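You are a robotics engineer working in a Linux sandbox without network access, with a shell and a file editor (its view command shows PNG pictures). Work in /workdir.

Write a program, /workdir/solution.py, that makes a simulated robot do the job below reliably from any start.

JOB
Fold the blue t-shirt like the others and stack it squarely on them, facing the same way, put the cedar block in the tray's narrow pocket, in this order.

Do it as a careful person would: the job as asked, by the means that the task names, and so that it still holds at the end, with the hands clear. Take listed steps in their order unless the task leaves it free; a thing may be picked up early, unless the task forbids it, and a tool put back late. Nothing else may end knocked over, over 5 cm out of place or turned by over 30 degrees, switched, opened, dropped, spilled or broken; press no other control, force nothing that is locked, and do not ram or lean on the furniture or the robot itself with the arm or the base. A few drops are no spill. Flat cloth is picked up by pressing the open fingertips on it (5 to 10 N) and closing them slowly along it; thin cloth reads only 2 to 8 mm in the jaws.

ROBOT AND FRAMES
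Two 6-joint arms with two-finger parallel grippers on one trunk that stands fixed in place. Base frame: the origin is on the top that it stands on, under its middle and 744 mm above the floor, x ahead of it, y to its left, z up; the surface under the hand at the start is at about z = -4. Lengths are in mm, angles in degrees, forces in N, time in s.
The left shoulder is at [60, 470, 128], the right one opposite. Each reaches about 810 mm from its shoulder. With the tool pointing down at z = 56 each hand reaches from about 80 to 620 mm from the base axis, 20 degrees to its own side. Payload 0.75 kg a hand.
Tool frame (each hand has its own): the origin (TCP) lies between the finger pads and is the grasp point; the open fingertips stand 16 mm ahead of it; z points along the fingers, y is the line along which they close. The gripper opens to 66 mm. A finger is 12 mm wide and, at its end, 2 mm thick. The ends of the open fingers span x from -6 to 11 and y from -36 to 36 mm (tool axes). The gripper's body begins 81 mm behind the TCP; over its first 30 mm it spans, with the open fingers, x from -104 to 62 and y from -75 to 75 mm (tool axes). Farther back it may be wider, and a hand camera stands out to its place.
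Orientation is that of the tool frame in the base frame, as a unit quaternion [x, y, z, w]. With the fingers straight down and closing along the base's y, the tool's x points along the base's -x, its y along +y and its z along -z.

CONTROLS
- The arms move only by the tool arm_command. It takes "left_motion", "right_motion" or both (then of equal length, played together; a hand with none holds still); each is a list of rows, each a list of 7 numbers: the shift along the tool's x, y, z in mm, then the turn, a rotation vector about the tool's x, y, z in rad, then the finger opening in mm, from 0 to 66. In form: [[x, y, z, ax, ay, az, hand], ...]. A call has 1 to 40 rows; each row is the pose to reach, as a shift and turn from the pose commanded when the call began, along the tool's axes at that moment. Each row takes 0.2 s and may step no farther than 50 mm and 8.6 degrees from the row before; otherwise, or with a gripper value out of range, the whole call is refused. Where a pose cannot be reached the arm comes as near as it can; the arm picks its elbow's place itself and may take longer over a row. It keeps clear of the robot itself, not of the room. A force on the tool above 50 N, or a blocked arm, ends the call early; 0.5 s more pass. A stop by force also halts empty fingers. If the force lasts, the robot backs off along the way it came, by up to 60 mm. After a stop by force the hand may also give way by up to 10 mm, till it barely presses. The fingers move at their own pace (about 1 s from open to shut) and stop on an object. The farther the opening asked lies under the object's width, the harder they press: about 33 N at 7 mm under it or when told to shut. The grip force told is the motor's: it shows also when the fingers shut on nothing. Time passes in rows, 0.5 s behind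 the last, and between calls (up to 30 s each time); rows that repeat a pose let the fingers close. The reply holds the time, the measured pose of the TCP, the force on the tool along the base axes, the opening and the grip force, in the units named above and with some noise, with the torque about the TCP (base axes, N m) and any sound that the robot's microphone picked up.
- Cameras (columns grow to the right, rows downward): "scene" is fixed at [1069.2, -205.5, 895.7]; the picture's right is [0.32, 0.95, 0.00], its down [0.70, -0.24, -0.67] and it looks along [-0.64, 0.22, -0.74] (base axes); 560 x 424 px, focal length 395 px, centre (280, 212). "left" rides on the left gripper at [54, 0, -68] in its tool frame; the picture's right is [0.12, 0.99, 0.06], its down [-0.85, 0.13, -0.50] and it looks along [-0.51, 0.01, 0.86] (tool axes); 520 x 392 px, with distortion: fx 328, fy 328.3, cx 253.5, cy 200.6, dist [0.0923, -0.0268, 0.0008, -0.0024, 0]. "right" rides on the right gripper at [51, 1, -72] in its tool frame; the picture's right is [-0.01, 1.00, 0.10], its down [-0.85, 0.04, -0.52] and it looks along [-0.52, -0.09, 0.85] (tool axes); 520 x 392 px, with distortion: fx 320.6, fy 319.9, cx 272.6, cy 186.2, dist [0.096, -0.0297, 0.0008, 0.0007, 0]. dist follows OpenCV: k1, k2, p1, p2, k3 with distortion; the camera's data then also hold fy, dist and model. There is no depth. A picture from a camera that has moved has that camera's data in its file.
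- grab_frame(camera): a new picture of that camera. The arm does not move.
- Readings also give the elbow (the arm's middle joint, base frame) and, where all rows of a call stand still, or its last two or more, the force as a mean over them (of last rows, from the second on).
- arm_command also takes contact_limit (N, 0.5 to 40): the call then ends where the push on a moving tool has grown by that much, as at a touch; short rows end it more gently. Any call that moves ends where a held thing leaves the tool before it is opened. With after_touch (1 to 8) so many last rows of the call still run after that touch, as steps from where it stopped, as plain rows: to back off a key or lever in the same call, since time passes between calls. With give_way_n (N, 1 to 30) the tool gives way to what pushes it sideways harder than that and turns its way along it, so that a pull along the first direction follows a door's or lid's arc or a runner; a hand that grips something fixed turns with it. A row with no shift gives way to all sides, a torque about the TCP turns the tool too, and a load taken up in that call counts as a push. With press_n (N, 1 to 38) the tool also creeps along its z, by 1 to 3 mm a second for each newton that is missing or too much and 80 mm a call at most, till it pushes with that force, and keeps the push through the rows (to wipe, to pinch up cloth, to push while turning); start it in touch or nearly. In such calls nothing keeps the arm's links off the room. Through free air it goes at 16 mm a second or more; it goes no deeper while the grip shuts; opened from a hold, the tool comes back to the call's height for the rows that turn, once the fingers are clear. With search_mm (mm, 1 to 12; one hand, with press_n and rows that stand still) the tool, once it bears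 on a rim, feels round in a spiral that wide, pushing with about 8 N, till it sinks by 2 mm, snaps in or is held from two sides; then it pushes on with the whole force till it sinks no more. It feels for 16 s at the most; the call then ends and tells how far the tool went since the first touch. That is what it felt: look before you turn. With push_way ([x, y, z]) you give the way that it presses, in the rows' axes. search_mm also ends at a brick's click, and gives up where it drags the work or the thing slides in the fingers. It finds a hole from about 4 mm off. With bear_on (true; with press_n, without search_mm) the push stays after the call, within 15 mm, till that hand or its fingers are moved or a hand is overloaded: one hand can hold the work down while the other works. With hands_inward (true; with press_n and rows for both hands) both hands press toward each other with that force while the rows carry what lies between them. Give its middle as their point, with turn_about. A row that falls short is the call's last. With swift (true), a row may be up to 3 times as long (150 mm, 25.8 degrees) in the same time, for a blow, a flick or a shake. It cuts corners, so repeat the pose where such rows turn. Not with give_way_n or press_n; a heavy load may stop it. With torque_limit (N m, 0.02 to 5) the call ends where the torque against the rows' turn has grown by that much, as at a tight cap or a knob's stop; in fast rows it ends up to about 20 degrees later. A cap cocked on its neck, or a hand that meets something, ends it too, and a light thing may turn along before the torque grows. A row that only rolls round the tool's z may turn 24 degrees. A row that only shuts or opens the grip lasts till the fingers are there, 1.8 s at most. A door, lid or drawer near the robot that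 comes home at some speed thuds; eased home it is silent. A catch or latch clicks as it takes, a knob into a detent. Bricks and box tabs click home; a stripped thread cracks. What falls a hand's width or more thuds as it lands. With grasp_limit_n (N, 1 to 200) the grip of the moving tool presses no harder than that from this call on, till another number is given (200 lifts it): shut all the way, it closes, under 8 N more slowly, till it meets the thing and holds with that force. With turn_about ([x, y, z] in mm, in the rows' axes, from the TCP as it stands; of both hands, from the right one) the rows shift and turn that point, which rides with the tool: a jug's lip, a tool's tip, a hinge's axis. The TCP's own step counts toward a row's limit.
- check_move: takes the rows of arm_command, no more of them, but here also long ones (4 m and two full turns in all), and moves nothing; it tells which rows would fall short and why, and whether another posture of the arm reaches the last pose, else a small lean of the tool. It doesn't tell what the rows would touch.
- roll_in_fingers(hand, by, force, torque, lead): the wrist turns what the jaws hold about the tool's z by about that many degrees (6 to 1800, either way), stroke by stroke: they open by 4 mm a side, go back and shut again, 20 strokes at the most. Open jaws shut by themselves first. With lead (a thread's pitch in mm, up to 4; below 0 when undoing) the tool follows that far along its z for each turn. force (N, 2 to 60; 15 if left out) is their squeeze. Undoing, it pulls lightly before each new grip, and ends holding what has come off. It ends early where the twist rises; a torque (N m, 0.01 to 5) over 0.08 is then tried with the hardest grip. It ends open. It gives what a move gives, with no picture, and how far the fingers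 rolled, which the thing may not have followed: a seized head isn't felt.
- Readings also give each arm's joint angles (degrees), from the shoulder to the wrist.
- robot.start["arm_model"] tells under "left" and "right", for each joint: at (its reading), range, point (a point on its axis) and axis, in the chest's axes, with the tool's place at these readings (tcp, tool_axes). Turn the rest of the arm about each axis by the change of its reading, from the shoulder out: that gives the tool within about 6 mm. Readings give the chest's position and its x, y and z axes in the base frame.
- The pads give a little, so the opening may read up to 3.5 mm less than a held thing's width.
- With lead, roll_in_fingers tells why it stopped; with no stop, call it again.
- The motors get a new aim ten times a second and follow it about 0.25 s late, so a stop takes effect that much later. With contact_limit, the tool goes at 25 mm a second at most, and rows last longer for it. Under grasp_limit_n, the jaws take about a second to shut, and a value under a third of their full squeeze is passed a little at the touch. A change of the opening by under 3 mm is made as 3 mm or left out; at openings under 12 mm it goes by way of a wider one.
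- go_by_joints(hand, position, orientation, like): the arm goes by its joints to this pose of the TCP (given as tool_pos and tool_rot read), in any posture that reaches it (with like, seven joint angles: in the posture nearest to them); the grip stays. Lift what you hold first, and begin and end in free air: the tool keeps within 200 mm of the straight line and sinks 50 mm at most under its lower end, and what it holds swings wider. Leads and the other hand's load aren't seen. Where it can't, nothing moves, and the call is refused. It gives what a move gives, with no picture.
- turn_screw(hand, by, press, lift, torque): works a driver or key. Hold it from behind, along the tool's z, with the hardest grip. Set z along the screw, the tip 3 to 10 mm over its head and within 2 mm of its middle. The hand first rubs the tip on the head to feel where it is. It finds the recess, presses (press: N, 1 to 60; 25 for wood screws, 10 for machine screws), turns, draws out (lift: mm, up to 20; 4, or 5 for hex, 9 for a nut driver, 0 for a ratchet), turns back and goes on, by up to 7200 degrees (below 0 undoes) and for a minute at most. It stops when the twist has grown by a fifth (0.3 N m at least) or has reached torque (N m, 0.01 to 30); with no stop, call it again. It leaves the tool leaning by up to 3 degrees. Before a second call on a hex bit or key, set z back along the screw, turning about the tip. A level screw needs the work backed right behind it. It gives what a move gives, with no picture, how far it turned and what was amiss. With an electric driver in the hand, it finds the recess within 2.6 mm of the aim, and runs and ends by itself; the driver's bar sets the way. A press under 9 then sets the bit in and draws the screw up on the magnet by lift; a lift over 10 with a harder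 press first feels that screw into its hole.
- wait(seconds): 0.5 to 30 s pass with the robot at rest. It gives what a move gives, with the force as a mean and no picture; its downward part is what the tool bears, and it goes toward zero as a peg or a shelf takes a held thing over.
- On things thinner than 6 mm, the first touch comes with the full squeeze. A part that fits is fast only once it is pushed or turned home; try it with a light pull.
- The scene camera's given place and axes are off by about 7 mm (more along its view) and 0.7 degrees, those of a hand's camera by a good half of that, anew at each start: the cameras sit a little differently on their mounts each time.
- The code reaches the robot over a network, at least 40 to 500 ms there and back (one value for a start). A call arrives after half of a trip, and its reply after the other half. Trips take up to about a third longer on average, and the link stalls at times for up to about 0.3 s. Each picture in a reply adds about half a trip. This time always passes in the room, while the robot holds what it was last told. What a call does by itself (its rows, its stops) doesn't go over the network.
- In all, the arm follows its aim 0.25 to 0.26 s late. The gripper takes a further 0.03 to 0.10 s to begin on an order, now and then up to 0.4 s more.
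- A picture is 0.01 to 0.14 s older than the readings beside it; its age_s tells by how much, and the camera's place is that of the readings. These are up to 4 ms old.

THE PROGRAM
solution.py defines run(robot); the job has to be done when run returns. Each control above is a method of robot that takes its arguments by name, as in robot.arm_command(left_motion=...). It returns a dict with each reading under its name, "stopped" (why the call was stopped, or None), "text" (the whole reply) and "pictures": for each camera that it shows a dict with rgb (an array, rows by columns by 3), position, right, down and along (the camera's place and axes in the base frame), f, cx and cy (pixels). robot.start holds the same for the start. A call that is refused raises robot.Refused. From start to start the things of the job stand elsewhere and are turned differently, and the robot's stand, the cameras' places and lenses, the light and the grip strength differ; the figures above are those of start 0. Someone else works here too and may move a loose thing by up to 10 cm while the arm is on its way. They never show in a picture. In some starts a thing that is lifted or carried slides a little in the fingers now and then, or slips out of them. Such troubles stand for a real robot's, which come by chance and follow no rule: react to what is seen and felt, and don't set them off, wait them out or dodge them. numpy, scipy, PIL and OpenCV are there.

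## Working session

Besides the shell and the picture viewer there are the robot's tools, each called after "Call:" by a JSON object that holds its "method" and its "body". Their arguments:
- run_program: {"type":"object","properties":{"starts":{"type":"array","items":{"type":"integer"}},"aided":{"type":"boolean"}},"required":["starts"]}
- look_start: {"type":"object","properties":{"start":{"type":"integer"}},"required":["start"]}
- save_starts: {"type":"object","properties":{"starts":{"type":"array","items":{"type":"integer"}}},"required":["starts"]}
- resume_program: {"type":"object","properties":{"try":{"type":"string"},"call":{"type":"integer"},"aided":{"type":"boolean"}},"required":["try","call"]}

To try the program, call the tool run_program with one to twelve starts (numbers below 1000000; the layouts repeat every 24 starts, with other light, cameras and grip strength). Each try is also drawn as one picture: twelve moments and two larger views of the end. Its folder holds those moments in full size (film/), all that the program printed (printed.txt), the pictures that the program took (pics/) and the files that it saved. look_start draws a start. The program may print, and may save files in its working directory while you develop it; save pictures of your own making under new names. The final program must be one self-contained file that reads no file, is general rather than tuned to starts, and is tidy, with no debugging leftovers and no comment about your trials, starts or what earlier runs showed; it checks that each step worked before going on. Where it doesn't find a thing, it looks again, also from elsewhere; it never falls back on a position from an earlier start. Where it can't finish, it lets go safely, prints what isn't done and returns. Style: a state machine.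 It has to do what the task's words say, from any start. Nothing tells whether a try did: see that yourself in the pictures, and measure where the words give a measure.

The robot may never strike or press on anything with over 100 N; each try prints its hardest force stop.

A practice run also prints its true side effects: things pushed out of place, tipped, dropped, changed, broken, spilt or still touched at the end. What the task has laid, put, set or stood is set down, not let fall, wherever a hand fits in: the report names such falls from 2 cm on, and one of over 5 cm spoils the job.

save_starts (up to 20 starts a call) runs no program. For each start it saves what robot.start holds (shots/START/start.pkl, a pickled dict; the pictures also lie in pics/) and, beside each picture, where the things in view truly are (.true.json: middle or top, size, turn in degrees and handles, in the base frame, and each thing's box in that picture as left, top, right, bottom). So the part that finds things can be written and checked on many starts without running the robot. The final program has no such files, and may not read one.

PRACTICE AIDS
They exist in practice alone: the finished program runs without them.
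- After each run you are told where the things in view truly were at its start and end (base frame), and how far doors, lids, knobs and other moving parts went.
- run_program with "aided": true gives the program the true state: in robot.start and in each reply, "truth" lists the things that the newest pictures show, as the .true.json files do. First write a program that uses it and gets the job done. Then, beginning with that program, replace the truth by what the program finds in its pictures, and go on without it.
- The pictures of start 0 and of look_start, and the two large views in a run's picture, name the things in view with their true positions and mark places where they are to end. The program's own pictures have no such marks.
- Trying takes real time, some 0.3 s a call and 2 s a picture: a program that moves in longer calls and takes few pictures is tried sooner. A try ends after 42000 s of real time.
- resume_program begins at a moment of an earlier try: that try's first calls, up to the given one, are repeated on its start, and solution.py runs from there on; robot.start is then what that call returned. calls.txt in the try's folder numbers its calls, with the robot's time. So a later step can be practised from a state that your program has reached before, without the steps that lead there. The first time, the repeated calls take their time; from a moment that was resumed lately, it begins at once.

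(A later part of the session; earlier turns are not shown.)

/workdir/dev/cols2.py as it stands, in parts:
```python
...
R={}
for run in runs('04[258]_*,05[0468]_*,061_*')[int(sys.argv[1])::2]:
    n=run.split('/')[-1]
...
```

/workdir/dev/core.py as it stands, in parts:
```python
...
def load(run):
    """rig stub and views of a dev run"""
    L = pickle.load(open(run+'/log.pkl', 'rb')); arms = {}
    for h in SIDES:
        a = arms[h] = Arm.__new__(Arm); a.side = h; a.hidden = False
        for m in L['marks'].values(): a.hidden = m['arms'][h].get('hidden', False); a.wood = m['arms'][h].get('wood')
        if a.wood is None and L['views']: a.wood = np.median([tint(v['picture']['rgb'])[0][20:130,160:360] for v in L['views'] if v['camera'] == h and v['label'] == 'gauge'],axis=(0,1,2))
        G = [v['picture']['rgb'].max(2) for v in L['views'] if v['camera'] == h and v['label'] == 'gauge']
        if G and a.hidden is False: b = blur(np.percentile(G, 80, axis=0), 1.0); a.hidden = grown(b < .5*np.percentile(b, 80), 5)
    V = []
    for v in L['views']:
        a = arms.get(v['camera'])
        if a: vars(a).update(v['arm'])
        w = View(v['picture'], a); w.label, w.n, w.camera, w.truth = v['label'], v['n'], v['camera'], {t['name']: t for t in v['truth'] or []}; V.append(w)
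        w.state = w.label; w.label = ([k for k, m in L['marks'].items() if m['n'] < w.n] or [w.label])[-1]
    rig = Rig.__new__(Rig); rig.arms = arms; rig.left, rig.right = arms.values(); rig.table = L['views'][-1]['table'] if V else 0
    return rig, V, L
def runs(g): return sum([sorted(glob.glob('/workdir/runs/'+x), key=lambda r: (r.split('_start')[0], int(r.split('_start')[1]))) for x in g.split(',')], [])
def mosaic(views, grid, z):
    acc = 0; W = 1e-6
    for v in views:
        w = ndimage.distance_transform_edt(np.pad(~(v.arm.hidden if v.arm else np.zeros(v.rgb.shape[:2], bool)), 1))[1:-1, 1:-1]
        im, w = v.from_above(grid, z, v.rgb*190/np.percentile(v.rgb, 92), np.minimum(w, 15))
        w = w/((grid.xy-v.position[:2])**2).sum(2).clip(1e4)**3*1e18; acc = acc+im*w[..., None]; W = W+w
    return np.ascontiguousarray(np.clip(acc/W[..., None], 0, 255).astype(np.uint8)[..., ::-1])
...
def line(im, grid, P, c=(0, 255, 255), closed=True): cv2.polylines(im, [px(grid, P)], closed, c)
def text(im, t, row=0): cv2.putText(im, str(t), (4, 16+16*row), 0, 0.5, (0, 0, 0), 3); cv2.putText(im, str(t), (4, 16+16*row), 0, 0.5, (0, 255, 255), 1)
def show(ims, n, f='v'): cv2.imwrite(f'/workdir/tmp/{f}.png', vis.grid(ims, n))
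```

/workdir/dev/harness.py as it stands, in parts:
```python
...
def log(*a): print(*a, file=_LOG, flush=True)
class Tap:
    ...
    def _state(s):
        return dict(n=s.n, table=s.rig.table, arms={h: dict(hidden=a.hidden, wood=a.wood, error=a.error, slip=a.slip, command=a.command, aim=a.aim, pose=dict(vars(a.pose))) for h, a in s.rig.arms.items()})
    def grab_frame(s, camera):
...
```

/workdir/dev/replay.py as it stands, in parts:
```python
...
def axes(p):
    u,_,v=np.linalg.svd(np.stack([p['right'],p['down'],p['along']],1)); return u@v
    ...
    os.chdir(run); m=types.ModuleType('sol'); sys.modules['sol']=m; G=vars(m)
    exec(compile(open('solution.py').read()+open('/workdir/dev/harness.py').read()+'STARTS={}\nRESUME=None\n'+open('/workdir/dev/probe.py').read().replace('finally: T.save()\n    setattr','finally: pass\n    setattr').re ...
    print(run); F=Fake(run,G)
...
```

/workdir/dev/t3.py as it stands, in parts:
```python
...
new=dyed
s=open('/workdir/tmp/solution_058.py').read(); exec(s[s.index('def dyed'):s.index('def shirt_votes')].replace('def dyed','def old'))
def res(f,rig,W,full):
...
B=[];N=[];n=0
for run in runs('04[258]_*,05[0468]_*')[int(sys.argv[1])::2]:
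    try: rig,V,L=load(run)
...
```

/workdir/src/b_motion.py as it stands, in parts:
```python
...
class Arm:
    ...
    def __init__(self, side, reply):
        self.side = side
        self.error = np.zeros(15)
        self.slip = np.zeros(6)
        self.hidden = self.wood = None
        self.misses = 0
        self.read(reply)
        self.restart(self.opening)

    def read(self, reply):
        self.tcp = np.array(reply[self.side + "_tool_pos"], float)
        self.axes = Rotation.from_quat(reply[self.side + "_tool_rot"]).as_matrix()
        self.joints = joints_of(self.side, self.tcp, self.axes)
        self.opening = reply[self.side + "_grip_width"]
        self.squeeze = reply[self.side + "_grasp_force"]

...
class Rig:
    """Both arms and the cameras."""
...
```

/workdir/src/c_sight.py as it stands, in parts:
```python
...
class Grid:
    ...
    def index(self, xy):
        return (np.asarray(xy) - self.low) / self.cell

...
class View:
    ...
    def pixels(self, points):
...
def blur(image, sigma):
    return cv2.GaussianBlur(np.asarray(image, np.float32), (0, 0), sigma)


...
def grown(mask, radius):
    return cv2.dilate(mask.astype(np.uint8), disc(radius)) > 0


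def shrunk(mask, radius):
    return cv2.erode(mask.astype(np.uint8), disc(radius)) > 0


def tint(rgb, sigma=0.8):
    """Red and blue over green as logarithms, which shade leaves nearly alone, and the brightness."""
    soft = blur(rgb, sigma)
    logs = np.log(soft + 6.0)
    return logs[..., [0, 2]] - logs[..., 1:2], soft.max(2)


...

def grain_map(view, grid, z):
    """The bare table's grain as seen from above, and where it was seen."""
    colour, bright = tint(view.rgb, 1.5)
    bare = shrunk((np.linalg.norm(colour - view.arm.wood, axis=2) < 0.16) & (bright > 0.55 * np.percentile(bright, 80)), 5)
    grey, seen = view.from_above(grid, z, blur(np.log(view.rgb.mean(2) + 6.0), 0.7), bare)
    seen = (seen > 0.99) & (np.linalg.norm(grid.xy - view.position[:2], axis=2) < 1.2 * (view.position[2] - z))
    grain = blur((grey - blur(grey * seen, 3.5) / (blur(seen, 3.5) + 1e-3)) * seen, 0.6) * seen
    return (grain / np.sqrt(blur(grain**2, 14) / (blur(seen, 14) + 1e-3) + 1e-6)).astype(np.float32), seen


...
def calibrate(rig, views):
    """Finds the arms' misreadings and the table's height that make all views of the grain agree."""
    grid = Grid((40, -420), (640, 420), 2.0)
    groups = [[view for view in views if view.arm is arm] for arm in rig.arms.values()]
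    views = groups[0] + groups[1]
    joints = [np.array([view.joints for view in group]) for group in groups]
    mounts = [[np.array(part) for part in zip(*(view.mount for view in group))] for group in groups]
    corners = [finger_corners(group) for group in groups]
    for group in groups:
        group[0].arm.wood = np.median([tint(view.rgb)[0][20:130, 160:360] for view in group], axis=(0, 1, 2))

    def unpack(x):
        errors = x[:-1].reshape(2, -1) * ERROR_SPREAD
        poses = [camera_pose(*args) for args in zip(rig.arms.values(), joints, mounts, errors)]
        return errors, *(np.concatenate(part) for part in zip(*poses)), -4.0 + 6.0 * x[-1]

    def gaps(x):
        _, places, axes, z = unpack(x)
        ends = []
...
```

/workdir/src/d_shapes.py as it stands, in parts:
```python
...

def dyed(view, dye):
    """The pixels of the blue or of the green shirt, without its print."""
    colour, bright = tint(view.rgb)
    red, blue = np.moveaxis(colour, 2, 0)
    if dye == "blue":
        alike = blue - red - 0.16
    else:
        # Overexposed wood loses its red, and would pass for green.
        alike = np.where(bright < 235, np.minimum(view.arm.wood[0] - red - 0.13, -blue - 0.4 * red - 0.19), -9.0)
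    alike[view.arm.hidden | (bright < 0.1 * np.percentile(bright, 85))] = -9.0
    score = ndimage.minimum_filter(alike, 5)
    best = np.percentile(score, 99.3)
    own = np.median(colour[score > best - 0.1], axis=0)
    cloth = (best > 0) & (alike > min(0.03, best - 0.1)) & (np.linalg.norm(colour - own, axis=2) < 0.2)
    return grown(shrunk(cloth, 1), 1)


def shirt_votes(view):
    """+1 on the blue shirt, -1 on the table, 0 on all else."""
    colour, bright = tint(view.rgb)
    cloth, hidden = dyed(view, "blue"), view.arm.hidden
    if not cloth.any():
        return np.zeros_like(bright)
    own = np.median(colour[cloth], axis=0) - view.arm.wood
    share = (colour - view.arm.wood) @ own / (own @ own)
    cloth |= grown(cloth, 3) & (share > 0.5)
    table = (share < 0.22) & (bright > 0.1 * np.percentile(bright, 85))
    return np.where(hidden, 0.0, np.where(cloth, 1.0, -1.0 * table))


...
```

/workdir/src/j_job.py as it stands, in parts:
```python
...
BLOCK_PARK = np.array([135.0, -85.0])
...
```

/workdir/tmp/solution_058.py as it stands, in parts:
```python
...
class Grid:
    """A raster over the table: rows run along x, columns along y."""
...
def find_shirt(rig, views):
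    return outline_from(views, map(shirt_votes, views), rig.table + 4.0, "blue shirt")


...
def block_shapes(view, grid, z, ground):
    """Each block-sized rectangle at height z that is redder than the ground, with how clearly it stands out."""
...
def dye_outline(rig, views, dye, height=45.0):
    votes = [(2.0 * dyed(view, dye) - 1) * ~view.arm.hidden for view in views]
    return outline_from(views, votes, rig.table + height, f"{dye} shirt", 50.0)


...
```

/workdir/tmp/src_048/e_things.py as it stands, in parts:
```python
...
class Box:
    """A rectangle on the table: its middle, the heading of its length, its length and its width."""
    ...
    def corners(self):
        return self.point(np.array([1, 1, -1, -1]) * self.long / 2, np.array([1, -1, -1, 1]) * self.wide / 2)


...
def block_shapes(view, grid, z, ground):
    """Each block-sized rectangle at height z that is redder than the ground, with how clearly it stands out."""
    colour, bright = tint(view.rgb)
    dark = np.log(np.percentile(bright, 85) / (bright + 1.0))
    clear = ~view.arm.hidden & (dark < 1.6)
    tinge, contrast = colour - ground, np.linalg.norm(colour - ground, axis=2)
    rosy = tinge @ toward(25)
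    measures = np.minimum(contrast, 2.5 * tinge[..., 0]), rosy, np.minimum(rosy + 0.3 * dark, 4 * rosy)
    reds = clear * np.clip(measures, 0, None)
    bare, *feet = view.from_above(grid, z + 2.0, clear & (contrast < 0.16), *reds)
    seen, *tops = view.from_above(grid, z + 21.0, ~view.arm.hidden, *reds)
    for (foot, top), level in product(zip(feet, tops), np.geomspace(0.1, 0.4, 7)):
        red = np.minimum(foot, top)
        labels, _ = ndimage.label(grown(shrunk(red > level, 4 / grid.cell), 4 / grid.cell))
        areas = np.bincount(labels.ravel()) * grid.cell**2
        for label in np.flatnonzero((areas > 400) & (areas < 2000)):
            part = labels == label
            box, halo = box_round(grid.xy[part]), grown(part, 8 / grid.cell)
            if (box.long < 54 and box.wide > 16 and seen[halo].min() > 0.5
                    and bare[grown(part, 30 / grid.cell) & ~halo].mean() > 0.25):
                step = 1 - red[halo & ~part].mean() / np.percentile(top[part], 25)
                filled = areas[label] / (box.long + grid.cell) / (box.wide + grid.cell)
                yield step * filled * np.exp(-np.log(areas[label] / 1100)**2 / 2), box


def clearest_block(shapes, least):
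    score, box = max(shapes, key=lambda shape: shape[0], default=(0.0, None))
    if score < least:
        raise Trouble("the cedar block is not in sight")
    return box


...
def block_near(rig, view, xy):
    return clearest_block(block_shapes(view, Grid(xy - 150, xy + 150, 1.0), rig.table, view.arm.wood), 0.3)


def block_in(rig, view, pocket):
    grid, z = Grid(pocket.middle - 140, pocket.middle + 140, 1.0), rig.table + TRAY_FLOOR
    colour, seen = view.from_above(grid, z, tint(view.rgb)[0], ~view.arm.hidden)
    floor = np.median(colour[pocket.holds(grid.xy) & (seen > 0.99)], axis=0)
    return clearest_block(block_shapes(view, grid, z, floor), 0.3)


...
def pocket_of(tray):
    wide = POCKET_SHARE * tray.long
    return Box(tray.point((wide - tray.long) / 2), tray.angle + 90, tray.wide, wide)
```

```bash
cd /workdir && python3 - <<'E'
p='src/d_shapes.py'; s=open(p).read()
old=s[s.index('def dyed('):s.index('def shirt_votes')]
new='''def dyed(view, dye):
    """The pixels of the blue or of the green shirt, without its print; the fingers show what grey looks like."""
    colour, bright = tint(view.rgb)
    red, blue = np.moveaxis(colour - view.arm.grey, 2, 0)
    alike = blue - red - 0.77
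    if dye == "green":
        # Overexposed wood loses its red, and would pass for green.
        alike = np.where((alike < -0.1) & (bright < 235), -red - 0.5 * blue.clip(0.0) - 0.27, -9.0)
    alike[view.arm.hidden | (bright < 0.1 * np.percentile(bright, 85))] = -9.0
    score = ndimage.minimum_filter(alike, 5)
    best = np.percentile(score, 99.3)
    if best <= 0:
        return np.zeros(bright.shape, bool)
    own = np.median(colour[score > best / 2], axis=0)
    return grown(shrunk((alike > 0) & (np.linalg.norm(colour - own, axis=2) < 0.2), 1), 1)


'''
open(p,'w').write(s.replace(old,new))
p='src/b_motion.py'; s=open(p).read()
open(p,'w').write(s.replace("self.hidden = self.wood = None","self.hidden = self.grey = self.wood = None"))
p='src/c_sight.py'; s=open(p).read()
s=s.replace('''    for group in groups:
        group[0].arm.wood = np.median([tint(view.rgb)[0][20:130, 160:360] for view in group], axis=(0, 1, 2))
''','''    for arm, group in zip(rig.arms.values(), groups):
        learn_tints(arm, group)
''').replace('''def grain_map(''','''def learn_tints(arm, views):
    """Notes how the grey fingers and the bare table look to a hand's camera."""
    fingers = np.log(np.mean([view.rgb[shrunk(arm.hidden, 12)] for view in views], axis=(0, 1), dtype=float))
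    arm.grey = fingers[[0, 2]] - fingers[1]
    arm.wood = np.median([tint(view.rgb)[0][20:130, 160:360] for view in views], axis=(0, 1, 2))


def grain_map(''')
open(p,'w').write(s)
p='dev/core.py'; s=open(p).read()
s=s.replace("    rig = Rig.__new__(Rig)","""    for h, a in arms.items():
        G = [v for v in V if v.label == 'gauge' and v.camera == h]
        if G: learn_tints(a, G)
    rig = Rig.__new__(Rig)""")
open(p,'w').write(s)
p='dev/harness.py'; s=open(p).read()
open(p,'w').write(s.replace("wood=a.wood,","wood=a.wood, grey=getattr(a,'grey',None),"))
p='dev/t3.py'; s=open(p).read()
open(p,'w').write(s.replace("05[0468]_*'","05[0468]_*,061_*'"))
E
cd dev; (timeout 570 python3 t3.py 0 > ../tmp/t3a.txt & timeout 570 python3 t3.py 1 > ../tmp/t3b.txt; wait); cat ../tmp/t3a.txt ../tmp/t3b.txt
```

```text
1031 blue 6 4.093902
4015 survey [ 486.7 -397.4  180.1  212.2  177.    40. ] [ 487.1 -396.8  180.   214.8  178.5   40. ]
4019 blue 0 4.695177
4017 blue 12 4.4308953
4027 survey [ 441.1 -415.7 -156.2  214.2  179.1   38. ] [ 441.1 -415.7 -156.1  210.6  177.5   38. ]
4027 stand [ 348.4 -205.2  -90.3  215.4  179.9   38. ] [ 348.8 -205.2  -90.3  212.1  178.3   38. ]
5016 blue 0 17.53244
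5031 search [999. 999. 999.] [ 496.5 -438.4   34.8]
5031 survey [999. 999. 999. 999. 999. 999.] [ 504.9 -442.7  179.1  213.   175.3   40. ]
5031 search [999. 999. 999.] [ 498.5 -439.8   35.3]
5031 survey [999. 999. 999. 999. 999. 999.] [ 506.4 -439.3  178.9  212.9  179.6   40. ]
5031 stand [999. 999. 999. 999. 999. 999.] [ 337.4 -207.3  -91.   215.4  178.1   38. ]
6006 survey [999. 999. 999. 999. 999. 999.] [999. 999. 999. 999. 999. 999.]
48 184 [ 2.1  3.  17.5]
4018 stand [ 341.8 -204.7  -91.6  217.5  180.6   38. ] [ 341.2 -204.8  -91.4  214.8  178.8   38. ]
48 189 [2.1 2.4 3.9]
```

```bash
cd /workdir && grep -n "==" runs/061_start6007/dev.txt | head -12; grep -n "==" runs/061_start6008/dev.txt | tail -8; cat dev/searches.py
```

```text
1:== gauge 0
49:== survey 44
64:== park_block 54
100:== park_block+ 75
140:== park_block++ 100
180:== park_block+++ 124
230:== draw_out 155
255:== inspect 171
266:== spread 180
284:== inspect+ 187
295:== lay_flat 196
313:== inspect++ 203
263:== stack 196
294:== smooth 213
301:== check_stack 216
316:== return_tray 225
346:== return_tray+ 262
358:== place_block 269
382:== place_block+ 281
436:== end 314
"""search views of the block: best true and best false score"""
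from core import *
F='/workdir/tmp/searchviews.pkl'
if len(sys.argv)>1:
    D=[]
    for run in runs(sys.argv[1]):
        rig,V,L=load(run); W=[v for v in V if v.label=='park_block' and v.position[2]>280]
        T=[v.truth['cedar block'] for v in V if v.label=='park_block' and 'cedar block' in v.truth]
        if W and T: D.append((run.split('/')[-1],rig.table,W,T[0]))
    pickle.dump(D,open(F,'wb'))
grid = Grid((-100, -750), (750, 750), 2.0)
for name,table,W,t in pickle.load(open(F,'rb')):
    S=[(s,length(b.middle-t['centre'][:2])) for v in W for s,b in block_shapes(v,grid,table,v.arm.wood)]
    print(f"{name[4:].replace('start','')}:{len(W)} {max([s for s,d in S if d<35],default=0):.2f}/{max([s for s,d in S if d>=35],default=0):.2f}",end=' | ')
```

```bash
cd /workdir/dev && cat > t4.py <<'E'
from core import *
import core
new=dyed
s=open('/workdir/tmp/solution_058.py').read(); exec(s[s.index('def dyed'):s.index('def shirt_votes')].replace('def dyed','def old'))
ims=[]
def marked(v):
    im=v.rgb.astype(np.uint8)[...,::-1].copy()
    for d,c in(('green',(0,0,255)),('blue',(255,0,255))):
        m=new(v,d); cs=cv2.findContours(m.astype(np.uint8),cv2.RETR_LIST,cv2.CHAIN_APPROX_NONE)[0]; cv2.drawContours(im,cs,-1,c,1)
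    return im
for r in ('6004','6006'):
    rig,V,L=load('/workdir/runs/061_start'+r)
    S=[v for v in V if v.label=='survey']; print(dye_outline(rig,S[:2],'green').middle)
    ims+=map(marked,S[:2])
rig,V,L=load('/workdir/runs/058_start5016'); I=[v for v in V if v.state=='inspect'][:6]
g=Grid((200,-120),(592,400),1.0); im=mosaic(I,g,rig.table+4)
for f,c in((old,(0,255,255)),(new,(0,0,255))): core.dyed=f; line(im,g,find_shirt(rig,I).rim,c)
show(ims+[im,marked(I[2])],3)
E
python3 t4.py; cp ../tmp/v.png ../tmp/v3.png; cat > t5.py <<'E'
from core import *
ims=[]
grid = Grid((-100, -750), (750, 750), 2.0)
rig,V,L=load('/workdir/runs/061_start6007')
for lab in('park_block','park_block+','park_block++','park_block+++'):
    W=[v for v in V if v.label==lab]
    for k,v in enumerate(W):
        if v.position[2]>280:
            S=sorted(((round(float(s),2),tuple(map(int,b.middle))) for s,b in block_shapes(v,grid,rig.table,v.arm.wood)),reverse=True); print(lab,k,v.camera,S[:3])
    if lab=='park_block': ims+=[v.rgb.astype(np.uint8)[...,::-1].copy() for v in W[:7:2]]
rig,V,L=load('/workdir/runs/061_start6008')
ims+=[v.rgb.astype(np.uint8)[...,::-1].copy() for v in V if v.label=='place_block'][:5]
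show(ims,3)
E
python3 t5.py
```

```text
[ 325.5 -286.6]
[ 545.1 -275.9]
park_block 0 left [(0.5, (437, 433)), (0.48, (437, 435)), (0.47, (438, 433))]
park_block 1 right []
park_block 2 left [(0.49, (538, 297))]
park_block 3 right []
park_block 4 left [(0.25, (463, -257)), (0.24, (397, -255)), (0.2, (514, -250))]
park_block 5 right [(0.67, (438, 415)), (0.6, (438, 415)), (0.55, (439, 417))]
park_block+ 0 left [(0.57, (437, 434)), (0.54, (437, 435)), (0.54, (437, 434))]
park_block+ 1 right []
park_block+ 2 left [(0.34, (540, 299))]
park_block+ 3 right [(0.14, (194, -431))]
park_block+ 4 left [(0.31, (79, -315)), (0.3, (410, -254)), (0.29, (528, -255))]
park_block+ 5 right [(0.62, (441, 415)), (0.58, (442, 416)), (0.54, (441, 416))]
park_block+ 6 left [(0.5, (439, 426)), (0.5, (439, 426)), (0.48, (435, 426))]
park_block+ 7 right []
park_block++ 0 left [(0.54, (437, 434)), (0.51, (437, 434)), (0.51, (437, 433))]
park_block++ 1 right []
park_block++ 2 left [(0.47, (538, 297))]
park_block++ 3 right [(0.23, (205, -427))]
park_block++ 4 left [(0.26, (390, -255)), (0.18, (337, -246)), (0.14, (531, -242))]
park_block++ 5 right [(0.67, (440, 417)), (0.59, (440, 417)), (0.58, (440, 418))]
park_block++ 6 left [(0.52, (437, 427)), (0.51, (440, 428)), (0.51, (438, 427))]
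park_block++ 7 right []
park_block+++ 0 left [(0.42, (436, 434)), (0.41, (441, 432)), (0.41, (436, 433))]
park_block+++ 1 right []
park_block+++ 2 left [(0.4, (538, 297)), (0.35, (539, 295)), (0.04, (84, 212))]
park_block+++ 3 right [(0.25, (206, -425))]
park_block+++ 4 left [(0.27, (74, -315)), (0.26, (391, -255)), (0.15, (201, -556))]
park_block+++ 5 right [(0.66, (440, 416)), (0.59, (440, 416)), (0.55, (440, 418))]
park_block+++ 6 left [(0.46, (439, 425)), (0.45, (437, 426)), (0.43, (441, 427))]
park_block+++ 7 right [(0.08, (217, -453))]
park_block+++ 8 left [(0.2, (483, -285)), (0.18, (464, -240)), (0.11, (350, -579))]
park_block+++ 9 right [(0.64, (442, 420)), (0.57, (442, 420)), (0.56, (443, 422))]
```

View /workdir/tmp/v3.png

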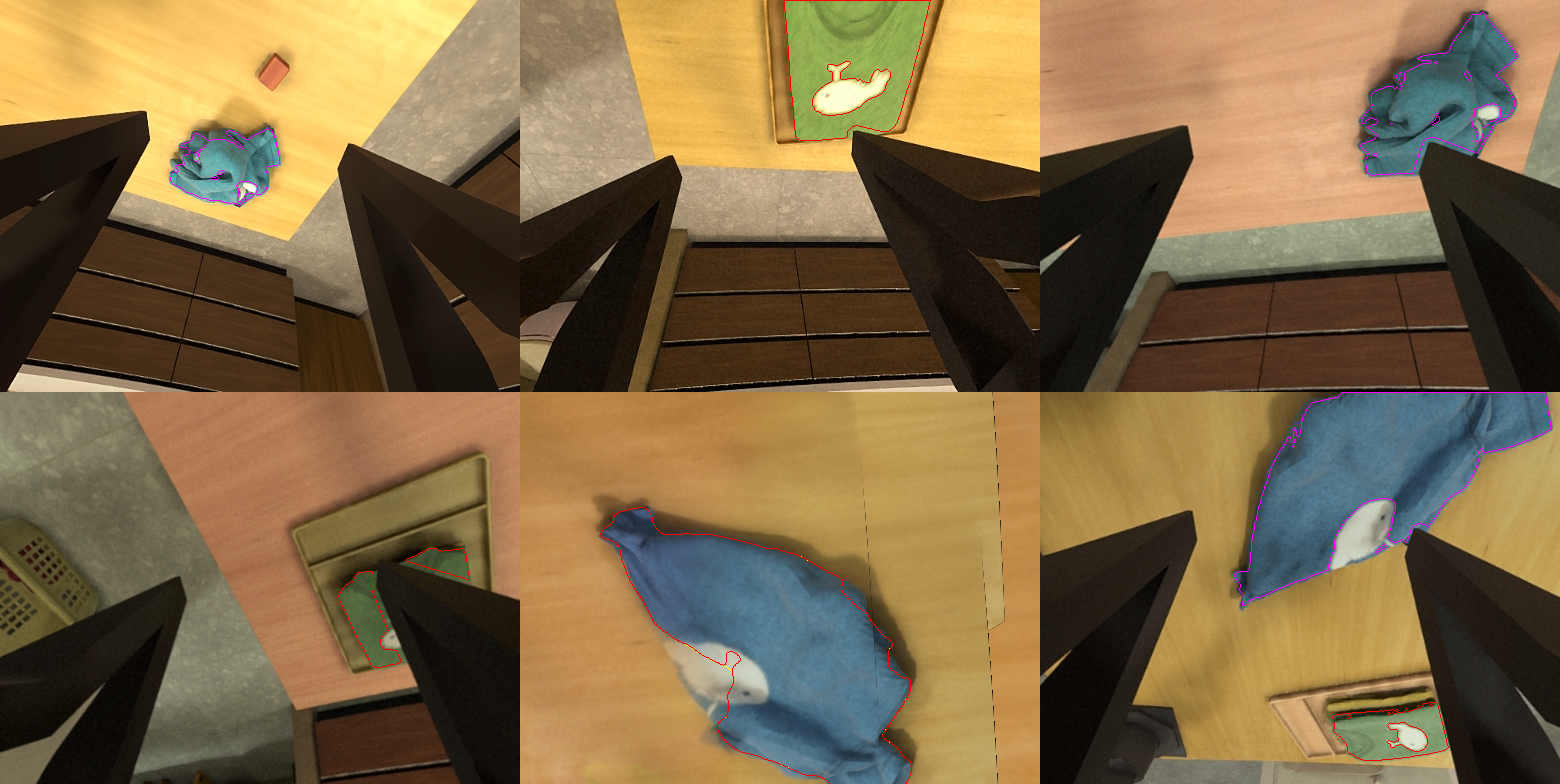

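View /workdir/tmp/v.png

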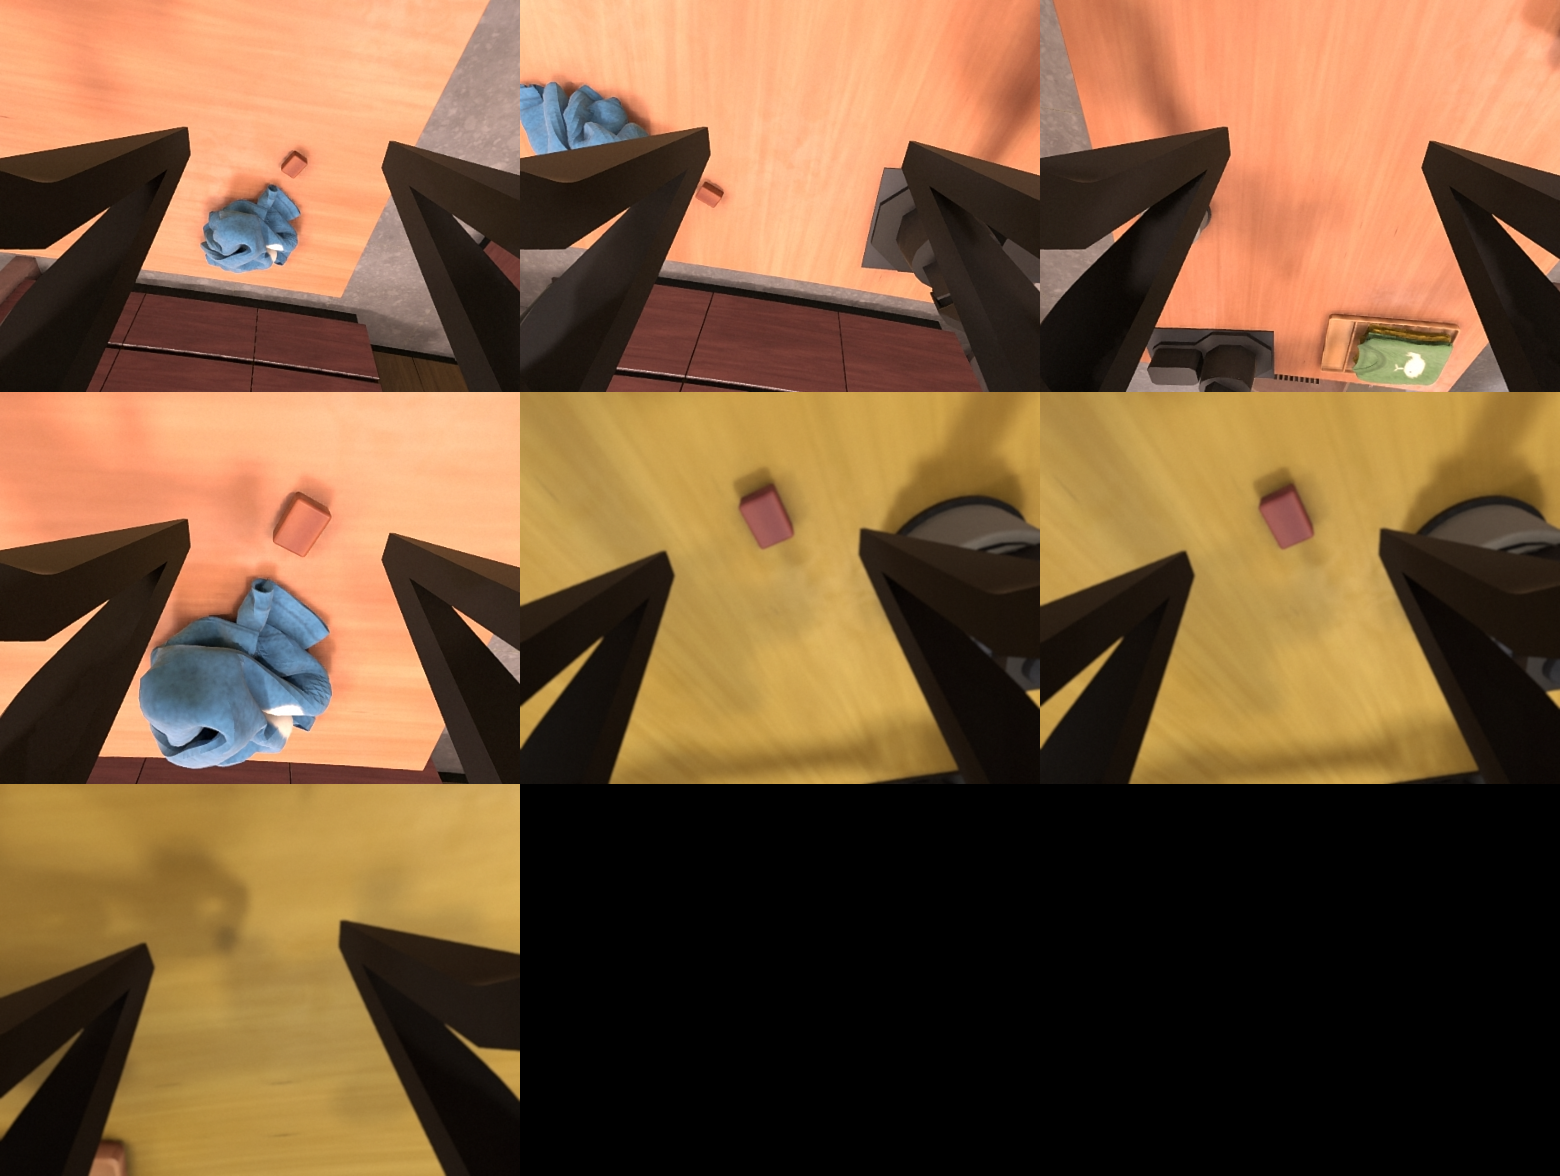

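```bash
cd /workdir/dev && cat > t5.py <<'E'
from core import *
ims=[]
rig,V,L=load('/workdir/runs/061_start6007')
for v in V:
    if v.state in('park_block','place_block') and v.position[2]<280 and not (v.camera=='right' and v.state=='park_block'):
        xy=np.array([445,428.]) if v.position[1]>200 else BLOCK_PARK
        S=sorted(block_shapes(v,Grid(xy-150,xy+150,1.0),rig.table,v.arm.wood),key=lambda s:-s[0])
        im=v.rgb.astype(np.uint8)[...,::-1].copy()
        if S: cv2.polylines(im,[v.pixels(np.c_[S[0][1].corners(),[rig.table+21]*4]).astype(np.int32)],True,(0,255,0))
        im=cv2.resize(im,(312,235)); text(im,f'{v.label} {v.n} {S[0][0] if S else 0:.2f}'); ims.append(im)
show(ims,5)
E
python3 t5.py; cat edgeblock.py; cat blocks.py
```

```text
BLOCK_LONG, BLOCK_WIDE, BLOCK_HIGH = 41.0, 30.0, 22.0
def block_shapes(view, grid, z, ground):
    """Rectangles of the size of the block's top, scored by four sharp edges and a reddish inside on bare ground."""
    colour, bright = tint(view.rgb)
    tinge, clear = colour - ground, ~view.arm.hidden & (bright > 0.15 * np.percentile(bright, 85))
    shades, red, bare, seen = view.from_above(grid, z + BLOCK_HIGH, np.log(view.rgb + 12.0),
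                                              np.where(clear, np.clip(tinge @ toward(15) / P[0] + P[1], -1, 1), -1),
                                              clear & (np.linalg.norm(tinge, axis=2) < 0.2), ~view.arm.hidden)
    likely = (blur(red, 6 / grid.cell).clip(0.0) * (blur(bare, 30 / grid.cell) / 0.3).clip(0.0, 1.0)
              * shrunk(seen > 0.99, 24 / grid.cell))
    patch = Grid((-30, -30), (31, 31), grid.cell).xy
    for angle in np.arange(0.0, 180.0, 4 * grid.cell):
        edges = []
        for way, out, half in zip((0, 90, 180, 270), (BLOCK_LONG / 2, BLOCK_WIDE / 2) * 2, (BLOCK_WIDE / 2, BLOCK_LONG / 2) * 2):
            across = (patch @ toward(angle + way) - out) / (P[2] + 0.4 * grid.cell)
            step = across * np.exp(-across**2 / 2) * (np.abs(patch @ toward(angle + way + 90)) < half)
            edges.append(np.tanh(np.linalg.norm(cv2.filter2D(shades, -1, (step - np.abs(step) * step.sum() / np.abs(step).sum()) / np.abs(step).sum()), axis=2) / P[3]))
        scores = likely * np.prod(edges, axis=0)**0.25
        best = np.unravel_index(scores.argmax(), scores.shape)
        yield scores[best], Box(grid.place(best), angle, BLOCK_LONG, BLOCK_WIDE), scores
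"""close views of the block against the truth"""
from core import *
F='/workdir/tmp/blockviews.pkl'
if len(sys.argv)>1:
    D=[]
    for run in runs(sys.argv[1]):
        rig,V,L=load(run)
        for v in V:
            t=v.truth.get('cedar block')
            if t and v.state in('park_block','place_block') and v.position[2]<260 and t['centre'][2]<rig.table+14: D.append((run.split('/')[-1],v.n,rig.table,v,t))
    pickle.dump(D,open(F,'wb'))
D=pickle.load(open(F,'rb')); E=[]
for name,n,table,v,t in D:
    rig=types.SimpleNamespace(table=table); xy=np.array(t['centre'][:2])
    try: b=block_near(rig,v,xy)
    except Trouble: print(name,n,'none'); continue
    e=[length(b.middle-xy),wrap(b.angle-t['yaw'],0,180),b.long-t['size'][0],b.wide-t['size'][1]]; E.append(e)
    if e[0]>12 or abs(e[1])>12 or abs(e[2])>6 or abs(e[3])>6: print(name,n,np.array(e))
print(len(E),np.mean(E,0),np.std(E,0))
```

View /workdir/tmp/v.png

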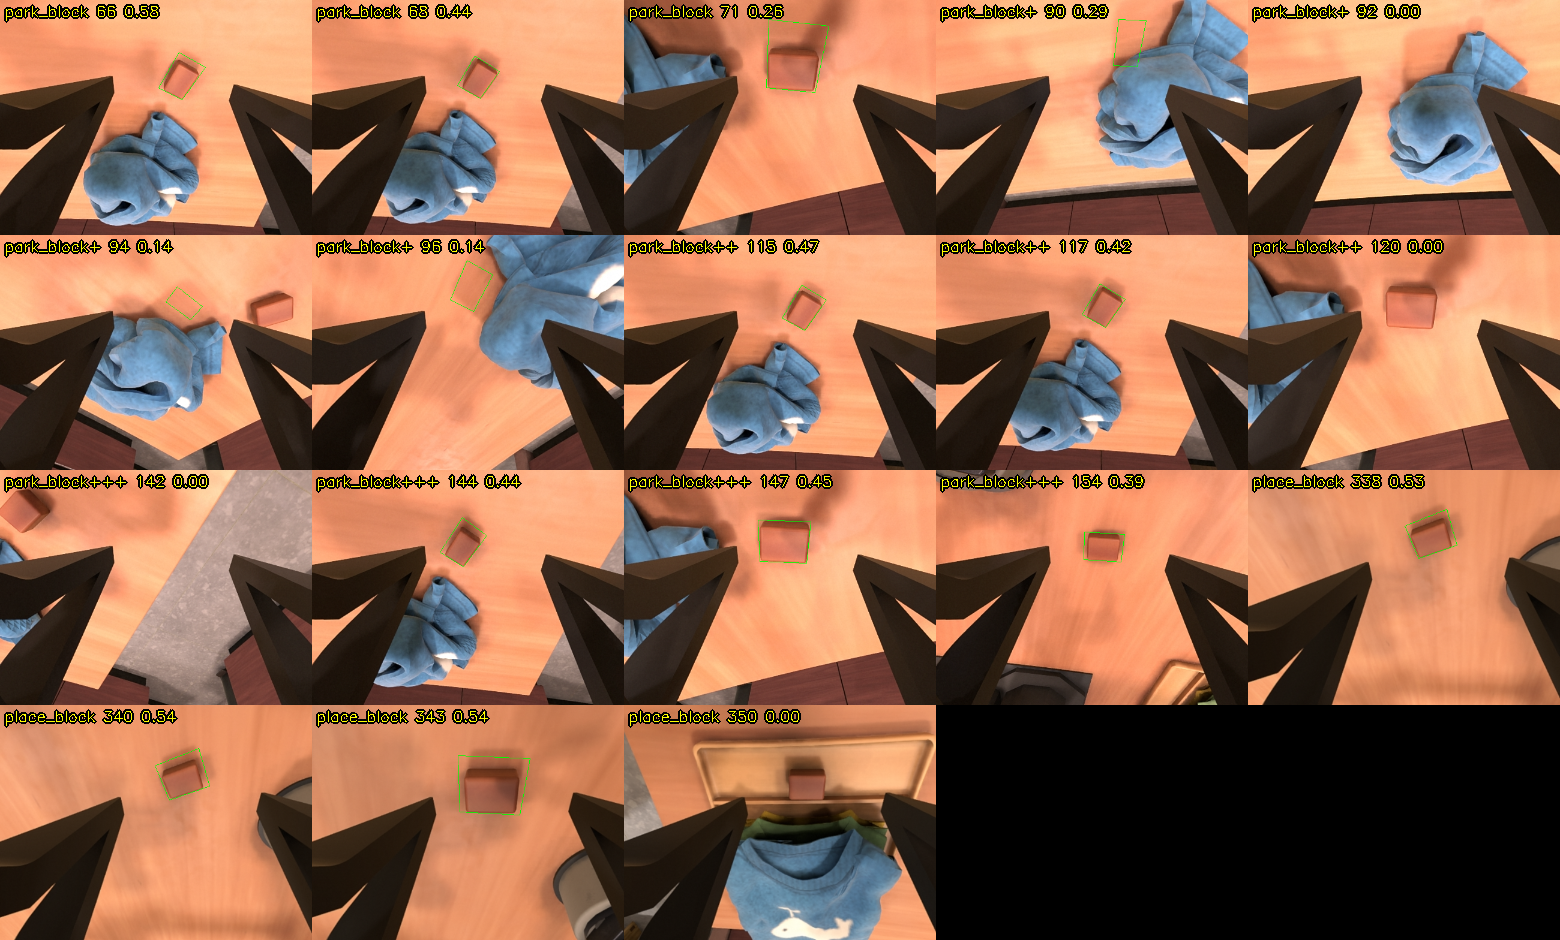

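```bash
cd /workdir/dev && ls -la ../tmp/*views.pkl; (timeout 280 python3 blocks.py > ../tmp/b0.txt & timeout 280 python3 searches.py > ../tmp/s0.txt; wait); cat ../tmp/b0.txt; cat ../tmp/s0.txt; cp ../src/e_things.py ../tmp/e_things_061.py; python3 - <<'E'
p='/workdir/src/e_things.py'; s=open(p).read()
s=s.replace('''def block_shapes(view, grid, z, ground):
    """Each block-sized rectangle at height z that is redder than the ground, with how clearly it stands out."""
''','''def enclosed(view, allowed):
    """For each pixel, from 0 to 1, how sharp an edge runs all the way round it."""
    edges = np.linalg.norm(np.gradient(np.log(blur(view.rgb, 1.0) + 12.0), axis=(0, 1)), axis=(0, 3)) * ~view.arm.hidden
    insides = (ndimage.binary_fill_holes(grown(edges > level, 1)) for level in np.geomspace(0.025, 0.1, 6))
    return np.mean([shrunk(inside, 3) & allowed for inside in insides], axis=0)


def block_shapes(view, grid, z, ground):
    """Each block-sized rectangle at height z, redder than the ground or sharply edged, with how clearly it stands out."""
''').replace('''    measures = np.minimum(contrast, 2.5 * tinge[..., 0]), rosy, np.minimum(rosy + 0.3 * dark, 4 * rosy)
''','''    measures = (np.minimum(contrast, 2.5 * tinge[..., 0]), rosy, np.minimum(rosy + 0.3 * dark, 4 * rosy),
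                0.1 + 0.25 * enclosed(view, tinge[..., 0] > -0.06))
''')
open(p,'w').write(s)
E
python3 t5.py
```

```text
-rw-r--r-- 1 agent agent 891921633 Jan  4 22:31 ../tmp/blockviews.pkl
-rw-r--r-- 1 agent agent 470060860 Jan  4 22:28 ../tmp/searchviews.pkl
028_start2 60 [16.2  1.7 -1.3  0.4]
028_start2 62 [16.3  1.2 -0.7  0.9]
028_start2 65 [15.8  1.7 -0.7 -1.9]
028_start7 239 none
028_start8 81 [ 8.8 -8.   7.   7. ]
033_start6 69 none
033_start12 228 [ 4.9  0.1 -0.8 -6.1]
033_start12 240 none
033_start13 65 none
033_start16 242 none
033_start19 68 [  5.9 -64.2  -1.4  -6.6]
034_start98 60 [15.3  2.7 -0.3  1.1]
034_start98 62 [15.3  1.7 -0.1  0.8]
034_start98 65 [16.   1.7 -0.1 -1.1]
034_start99 243 none
034_start103 239 [ 6.7 -1.   5.  11. ]
034_start110 262 none
034_start114 281 [13.3 -0.6  1.2  2. ]
041_start126 69 [ 8.7 -1.   0.4 10. ]
041_start126 71 [ 9.  89.5  1.2 10.3]
041_start129 256 [32.7 -0.5 -0.3  0.1]
041_start133 65 none
041_start133 277 none
348 [ 4.3 -0.   0.   0.2] [3.3 6.  1.3 1.7]
4:2 0.64/0.37 | 5:2 0.83/0.34 | 6:2 0.83/0.00 | 7:2 0.73/0.00 | 8:8 0.50/0.49 | 10:6 0.63/0.44 | 11:2 0.79/0.52 | 14:2 0.78/0.29 | 18:2 0.63/0.00 | 21:2 0.88/0.04 | 23:6 0.67/0.43 | 24:2 0.78/0.52 | 0:2 0.77/0.45 | 1:2 0.78/0.21 | 2:2 0.81/0.00 | 3:4 0.79/0.28 | 5:2 0.82/0.26 | 6:2 0.83/0.00 | 7:2 0.71/0.00 | 8:8 0.48/0.46 | 10:6 0.62/0.42 | 11:2 0.80/0.51 | 21:2 0.87/0.04 | 23:6 0.64/0.45 | 0:2 0.78/0.32 | 6:2 0.83/0.00 | 9:2 0.80/0.00 | 11:2 0.80/0.49 | 12:2 0.77/0.14 | 13:2 0.69/0.39 | 15:4 0.64/0.00 | 16:4 0.80/0.25 | 17:2 0.73/0.18 | 19:4 0.73/0.30 | 20:4 0.84/0.41 | 22:4 0.82/0.00 | 97:2 0.77/0.00 | 98:2 0.70/0.00 | 99:4 0.79/0.58 | 100:2 0.79/0.26 | 101:2 0.78/0.31 | 103:2 0.80/0.32 | 104:2 0.80/0.34 | 106:6 0.70/0.45 | 110:2 0.78/0.13 | 114:2 0.82/0.36 | 117:2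 0.87/0.33 | 119:6 0.61/0.38 | 120:2 0.80/0.09 | 126:8 0.50/0.39 | 129:2 0.64/0.17 | 131:2 0.76/0.00 | 132:2 0.78/0.28 | 133:2 0.80/0.00 | 135:2 0.75/0.20 | 137:2 0.77/0.00 | 139:4 0.74/0.33 | 140:4 0.87/0.32 | 141:2 0.86/0.27 | 142:4 0.77/0.13 | 
```

View /workdir/tmp/v.png

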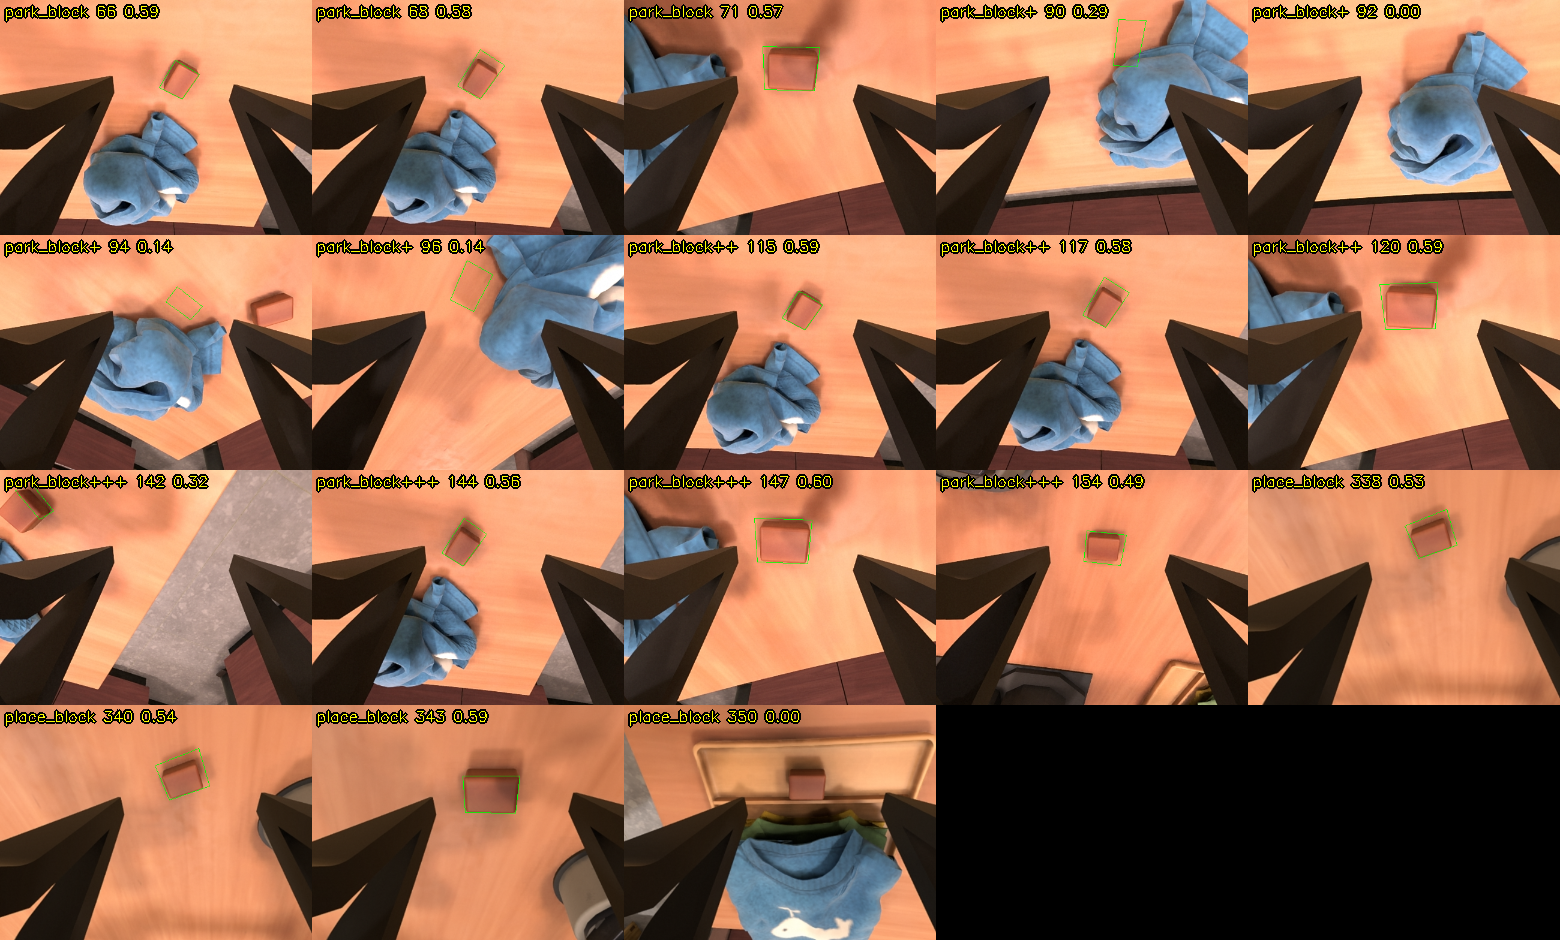

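```bash
cd /workdir/dev && (timeout 500 python3 blocks.py > ../tmp/b1.txt & timeout 500 python3 searches.py > ../tmp/s1.txt; wait); cat ../tmp/b1.txt; diff <(tr '|' '\n' < ../tmp/s0.txt) <(tr '|' '\n' < ../tmp/s1.txt) | grep '^>' | tr '\n' ' '
```

```text
028_start2 60 [16.2  1.7 -1.3  0.4]
028_start2 62 [16.3  1.2 -0.7  0.9]
028_start2 65 [15.8  1.7 -0.7 -1.9]
028_start7 239 none
028_start8 81 [9.8 0.1 7.1 5.7]
033_start6 69 none
033_start12 228 [ 4.9  0.1 -0.8 -6.1]
033_start12 240 none
033_start13 65 none
033_start16 242 none
034_start98 60 [15.3  2.7 -0.3  1.1]
034_start98 62 [15.3  1.7 -0.1  0.8]
034_start98 65 [16.   1.7 -0.1 -1.1]
034_start99 243 none
034_start103 239 [ 6.7 -1.   5.  11. ]
034_start110 262 none
034_start114 281 [13.3 -0.6  1.2  2. ]
041_start126 69 [ 7.  -1.2  6.1  3.1]
041_start126 71 [ 9.4 -6.4  8.9 12.6]
041_start126 97 [5.1 2.1 3.9 8.3]
041_start129 256 [32.7 -0.5 -0.3  0.1]
041_start133 65 none
041_start133 277 none
348 [ 4.3 -0.1  0.1  0.2] [3.3 0.9 1.4 1.6]
>  6:2 0.83/0.31  >  7:2 0.73/-0.00  >  14:2 0.78/0.31  >  18:2 0.63/-0.00  >  23:6 0.67/0.55  >  3:4 0.79/0.43  >  6:2 0.83/0.21  >  7:2 0.71/0.25  >  6:2 0.83/0.20  >  9:2 0.80/-0.00  >  12:2 0.77/0.25  >  15:4 0.64/0.28  >  17:2 0.73/0.47  >  22:4 0.82/0.29  >  97:2 0.77/-0.01  >  98:2 0.70/0.18  >  110:2 0.78/0.41  >  131:2 0.76/0.42  >  133:2 0.80/0.31  >  135:2 0.75/0.26  >  137:2 0.77/0.29  >  142:4 0.77/0.20  
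```

```bash
cd /workdir/dev && cat > t6.py <<'E'
from core import *
import core
new=block_shapes
s=open('/workdir/tmp/e_things_061.py').read(); exec(s[s.index('def block_shapes'):s.index('def clearest_block')].replace('def block_shapes','def old'))
def clearest(shapes,least):
    sc,b=max(shapes,key=lambda s:s[0],default=(0,None))
    return np.r_[b.middle,b.long,b.wide,sc*100] if sc>=least else np.full(5,999.)
core.clearest_block=clearest
n=0; P=[]
for run in runs('04[8]_*,05[0468]_*,061_*')[int(sys.argv[1])::2]:
    try: rig,V,L=load(run)
    except Exception: continue
    if 'place_block' not in L['marks']: continue
    W=[v for v in V if v.state in('park_block','place_block') and v.position[2]<230]
    for v in W:
        out=[]; last=v is V[-1] and v.position[0]>100 and v.position[1]<-170
        for f in(old,new):
            core.block_shapes=f
            if last: out.append(block_in(rig,v,pocket_of(Box(**L['marks']['place_block']['extra']['tray']))))
            else: out.append(block_near(rig,v,v.position[:2]+.3*v.axes[:2,2]*v.position[2]))
        n+=1
        if last: P.append(out[0][4])
        if abs(out[0]-out[1])[:4].max()>4: print(run[-4:],v.label,v.n,'pocket'*bool(last),*out,flush=True)
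print(n,len(P),np.sort(P)[:10])
E
(timeout 570 python3 t6.py 0 > ../tmp/t3a.txt 2>&1 & timeout 570 python3 t6.py 1 > ../tmp/t3b.txt 2>&1; wait); cat ../tmp/t3a.txt ../tmp/t3b.txt
```

```text
5023 place_block 301  [136.  -86.   36.9  19.   57.1] [136.  -90.7  40.8  28.2  60.5]
254 28 [53.1 56.  61.9 69.  69.1 69.6 71.8 72.6 72.6 72.9]
4020 park_block 60  [347.7 349.1  39.9  30.7  45.3] [341.2 350.3  51.6  39.6  51.5]
4020 park_block 62  [347.5 348.8  39.9  30.6  42.5] [341.5 350.   51.6  38.9  52.4]
6005 park_block 63  [352.6 240.8  37.1  27.5  60.2] [351.3 240.8  41.1  30.3  60.2]
6005 place_block 254  [132.3 -91.5  48.   41.   55.4] [133.2 -91.2  40.2  37.7  57.7]
6005 place_block 259  [134.  -90.3  37.   37.   54.4] [134.3 -87.6  36.8  30.4  61. ]
6007 park_block 68  [442.  431.   39.4  32.2  43.7] [439.1 433.7  50.5  31.9  57.7]
6007 park_block 71  [999. 999. 999. 999. 999.] [444.8 427.9  39.7  33.   56.6]
6007 park_block++ 115  [442.1 431.9  43.   32.2  46.6] [445.  430.   35.5  30.5  57.8]
6007 park_block++ 120  [999. 999. 999. 999. 999.] [445.  428.5  37.6  31.9  59.5]
6007 place_block 340  [134.2 -96.   43.7  38.7  53.5] [135.4 -90.7  42.3  27.9  53.8]
310 36 [60.8 63.6 68.8 69.8 72.5 74.7 77.  77.7 78.3 78.5]
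```

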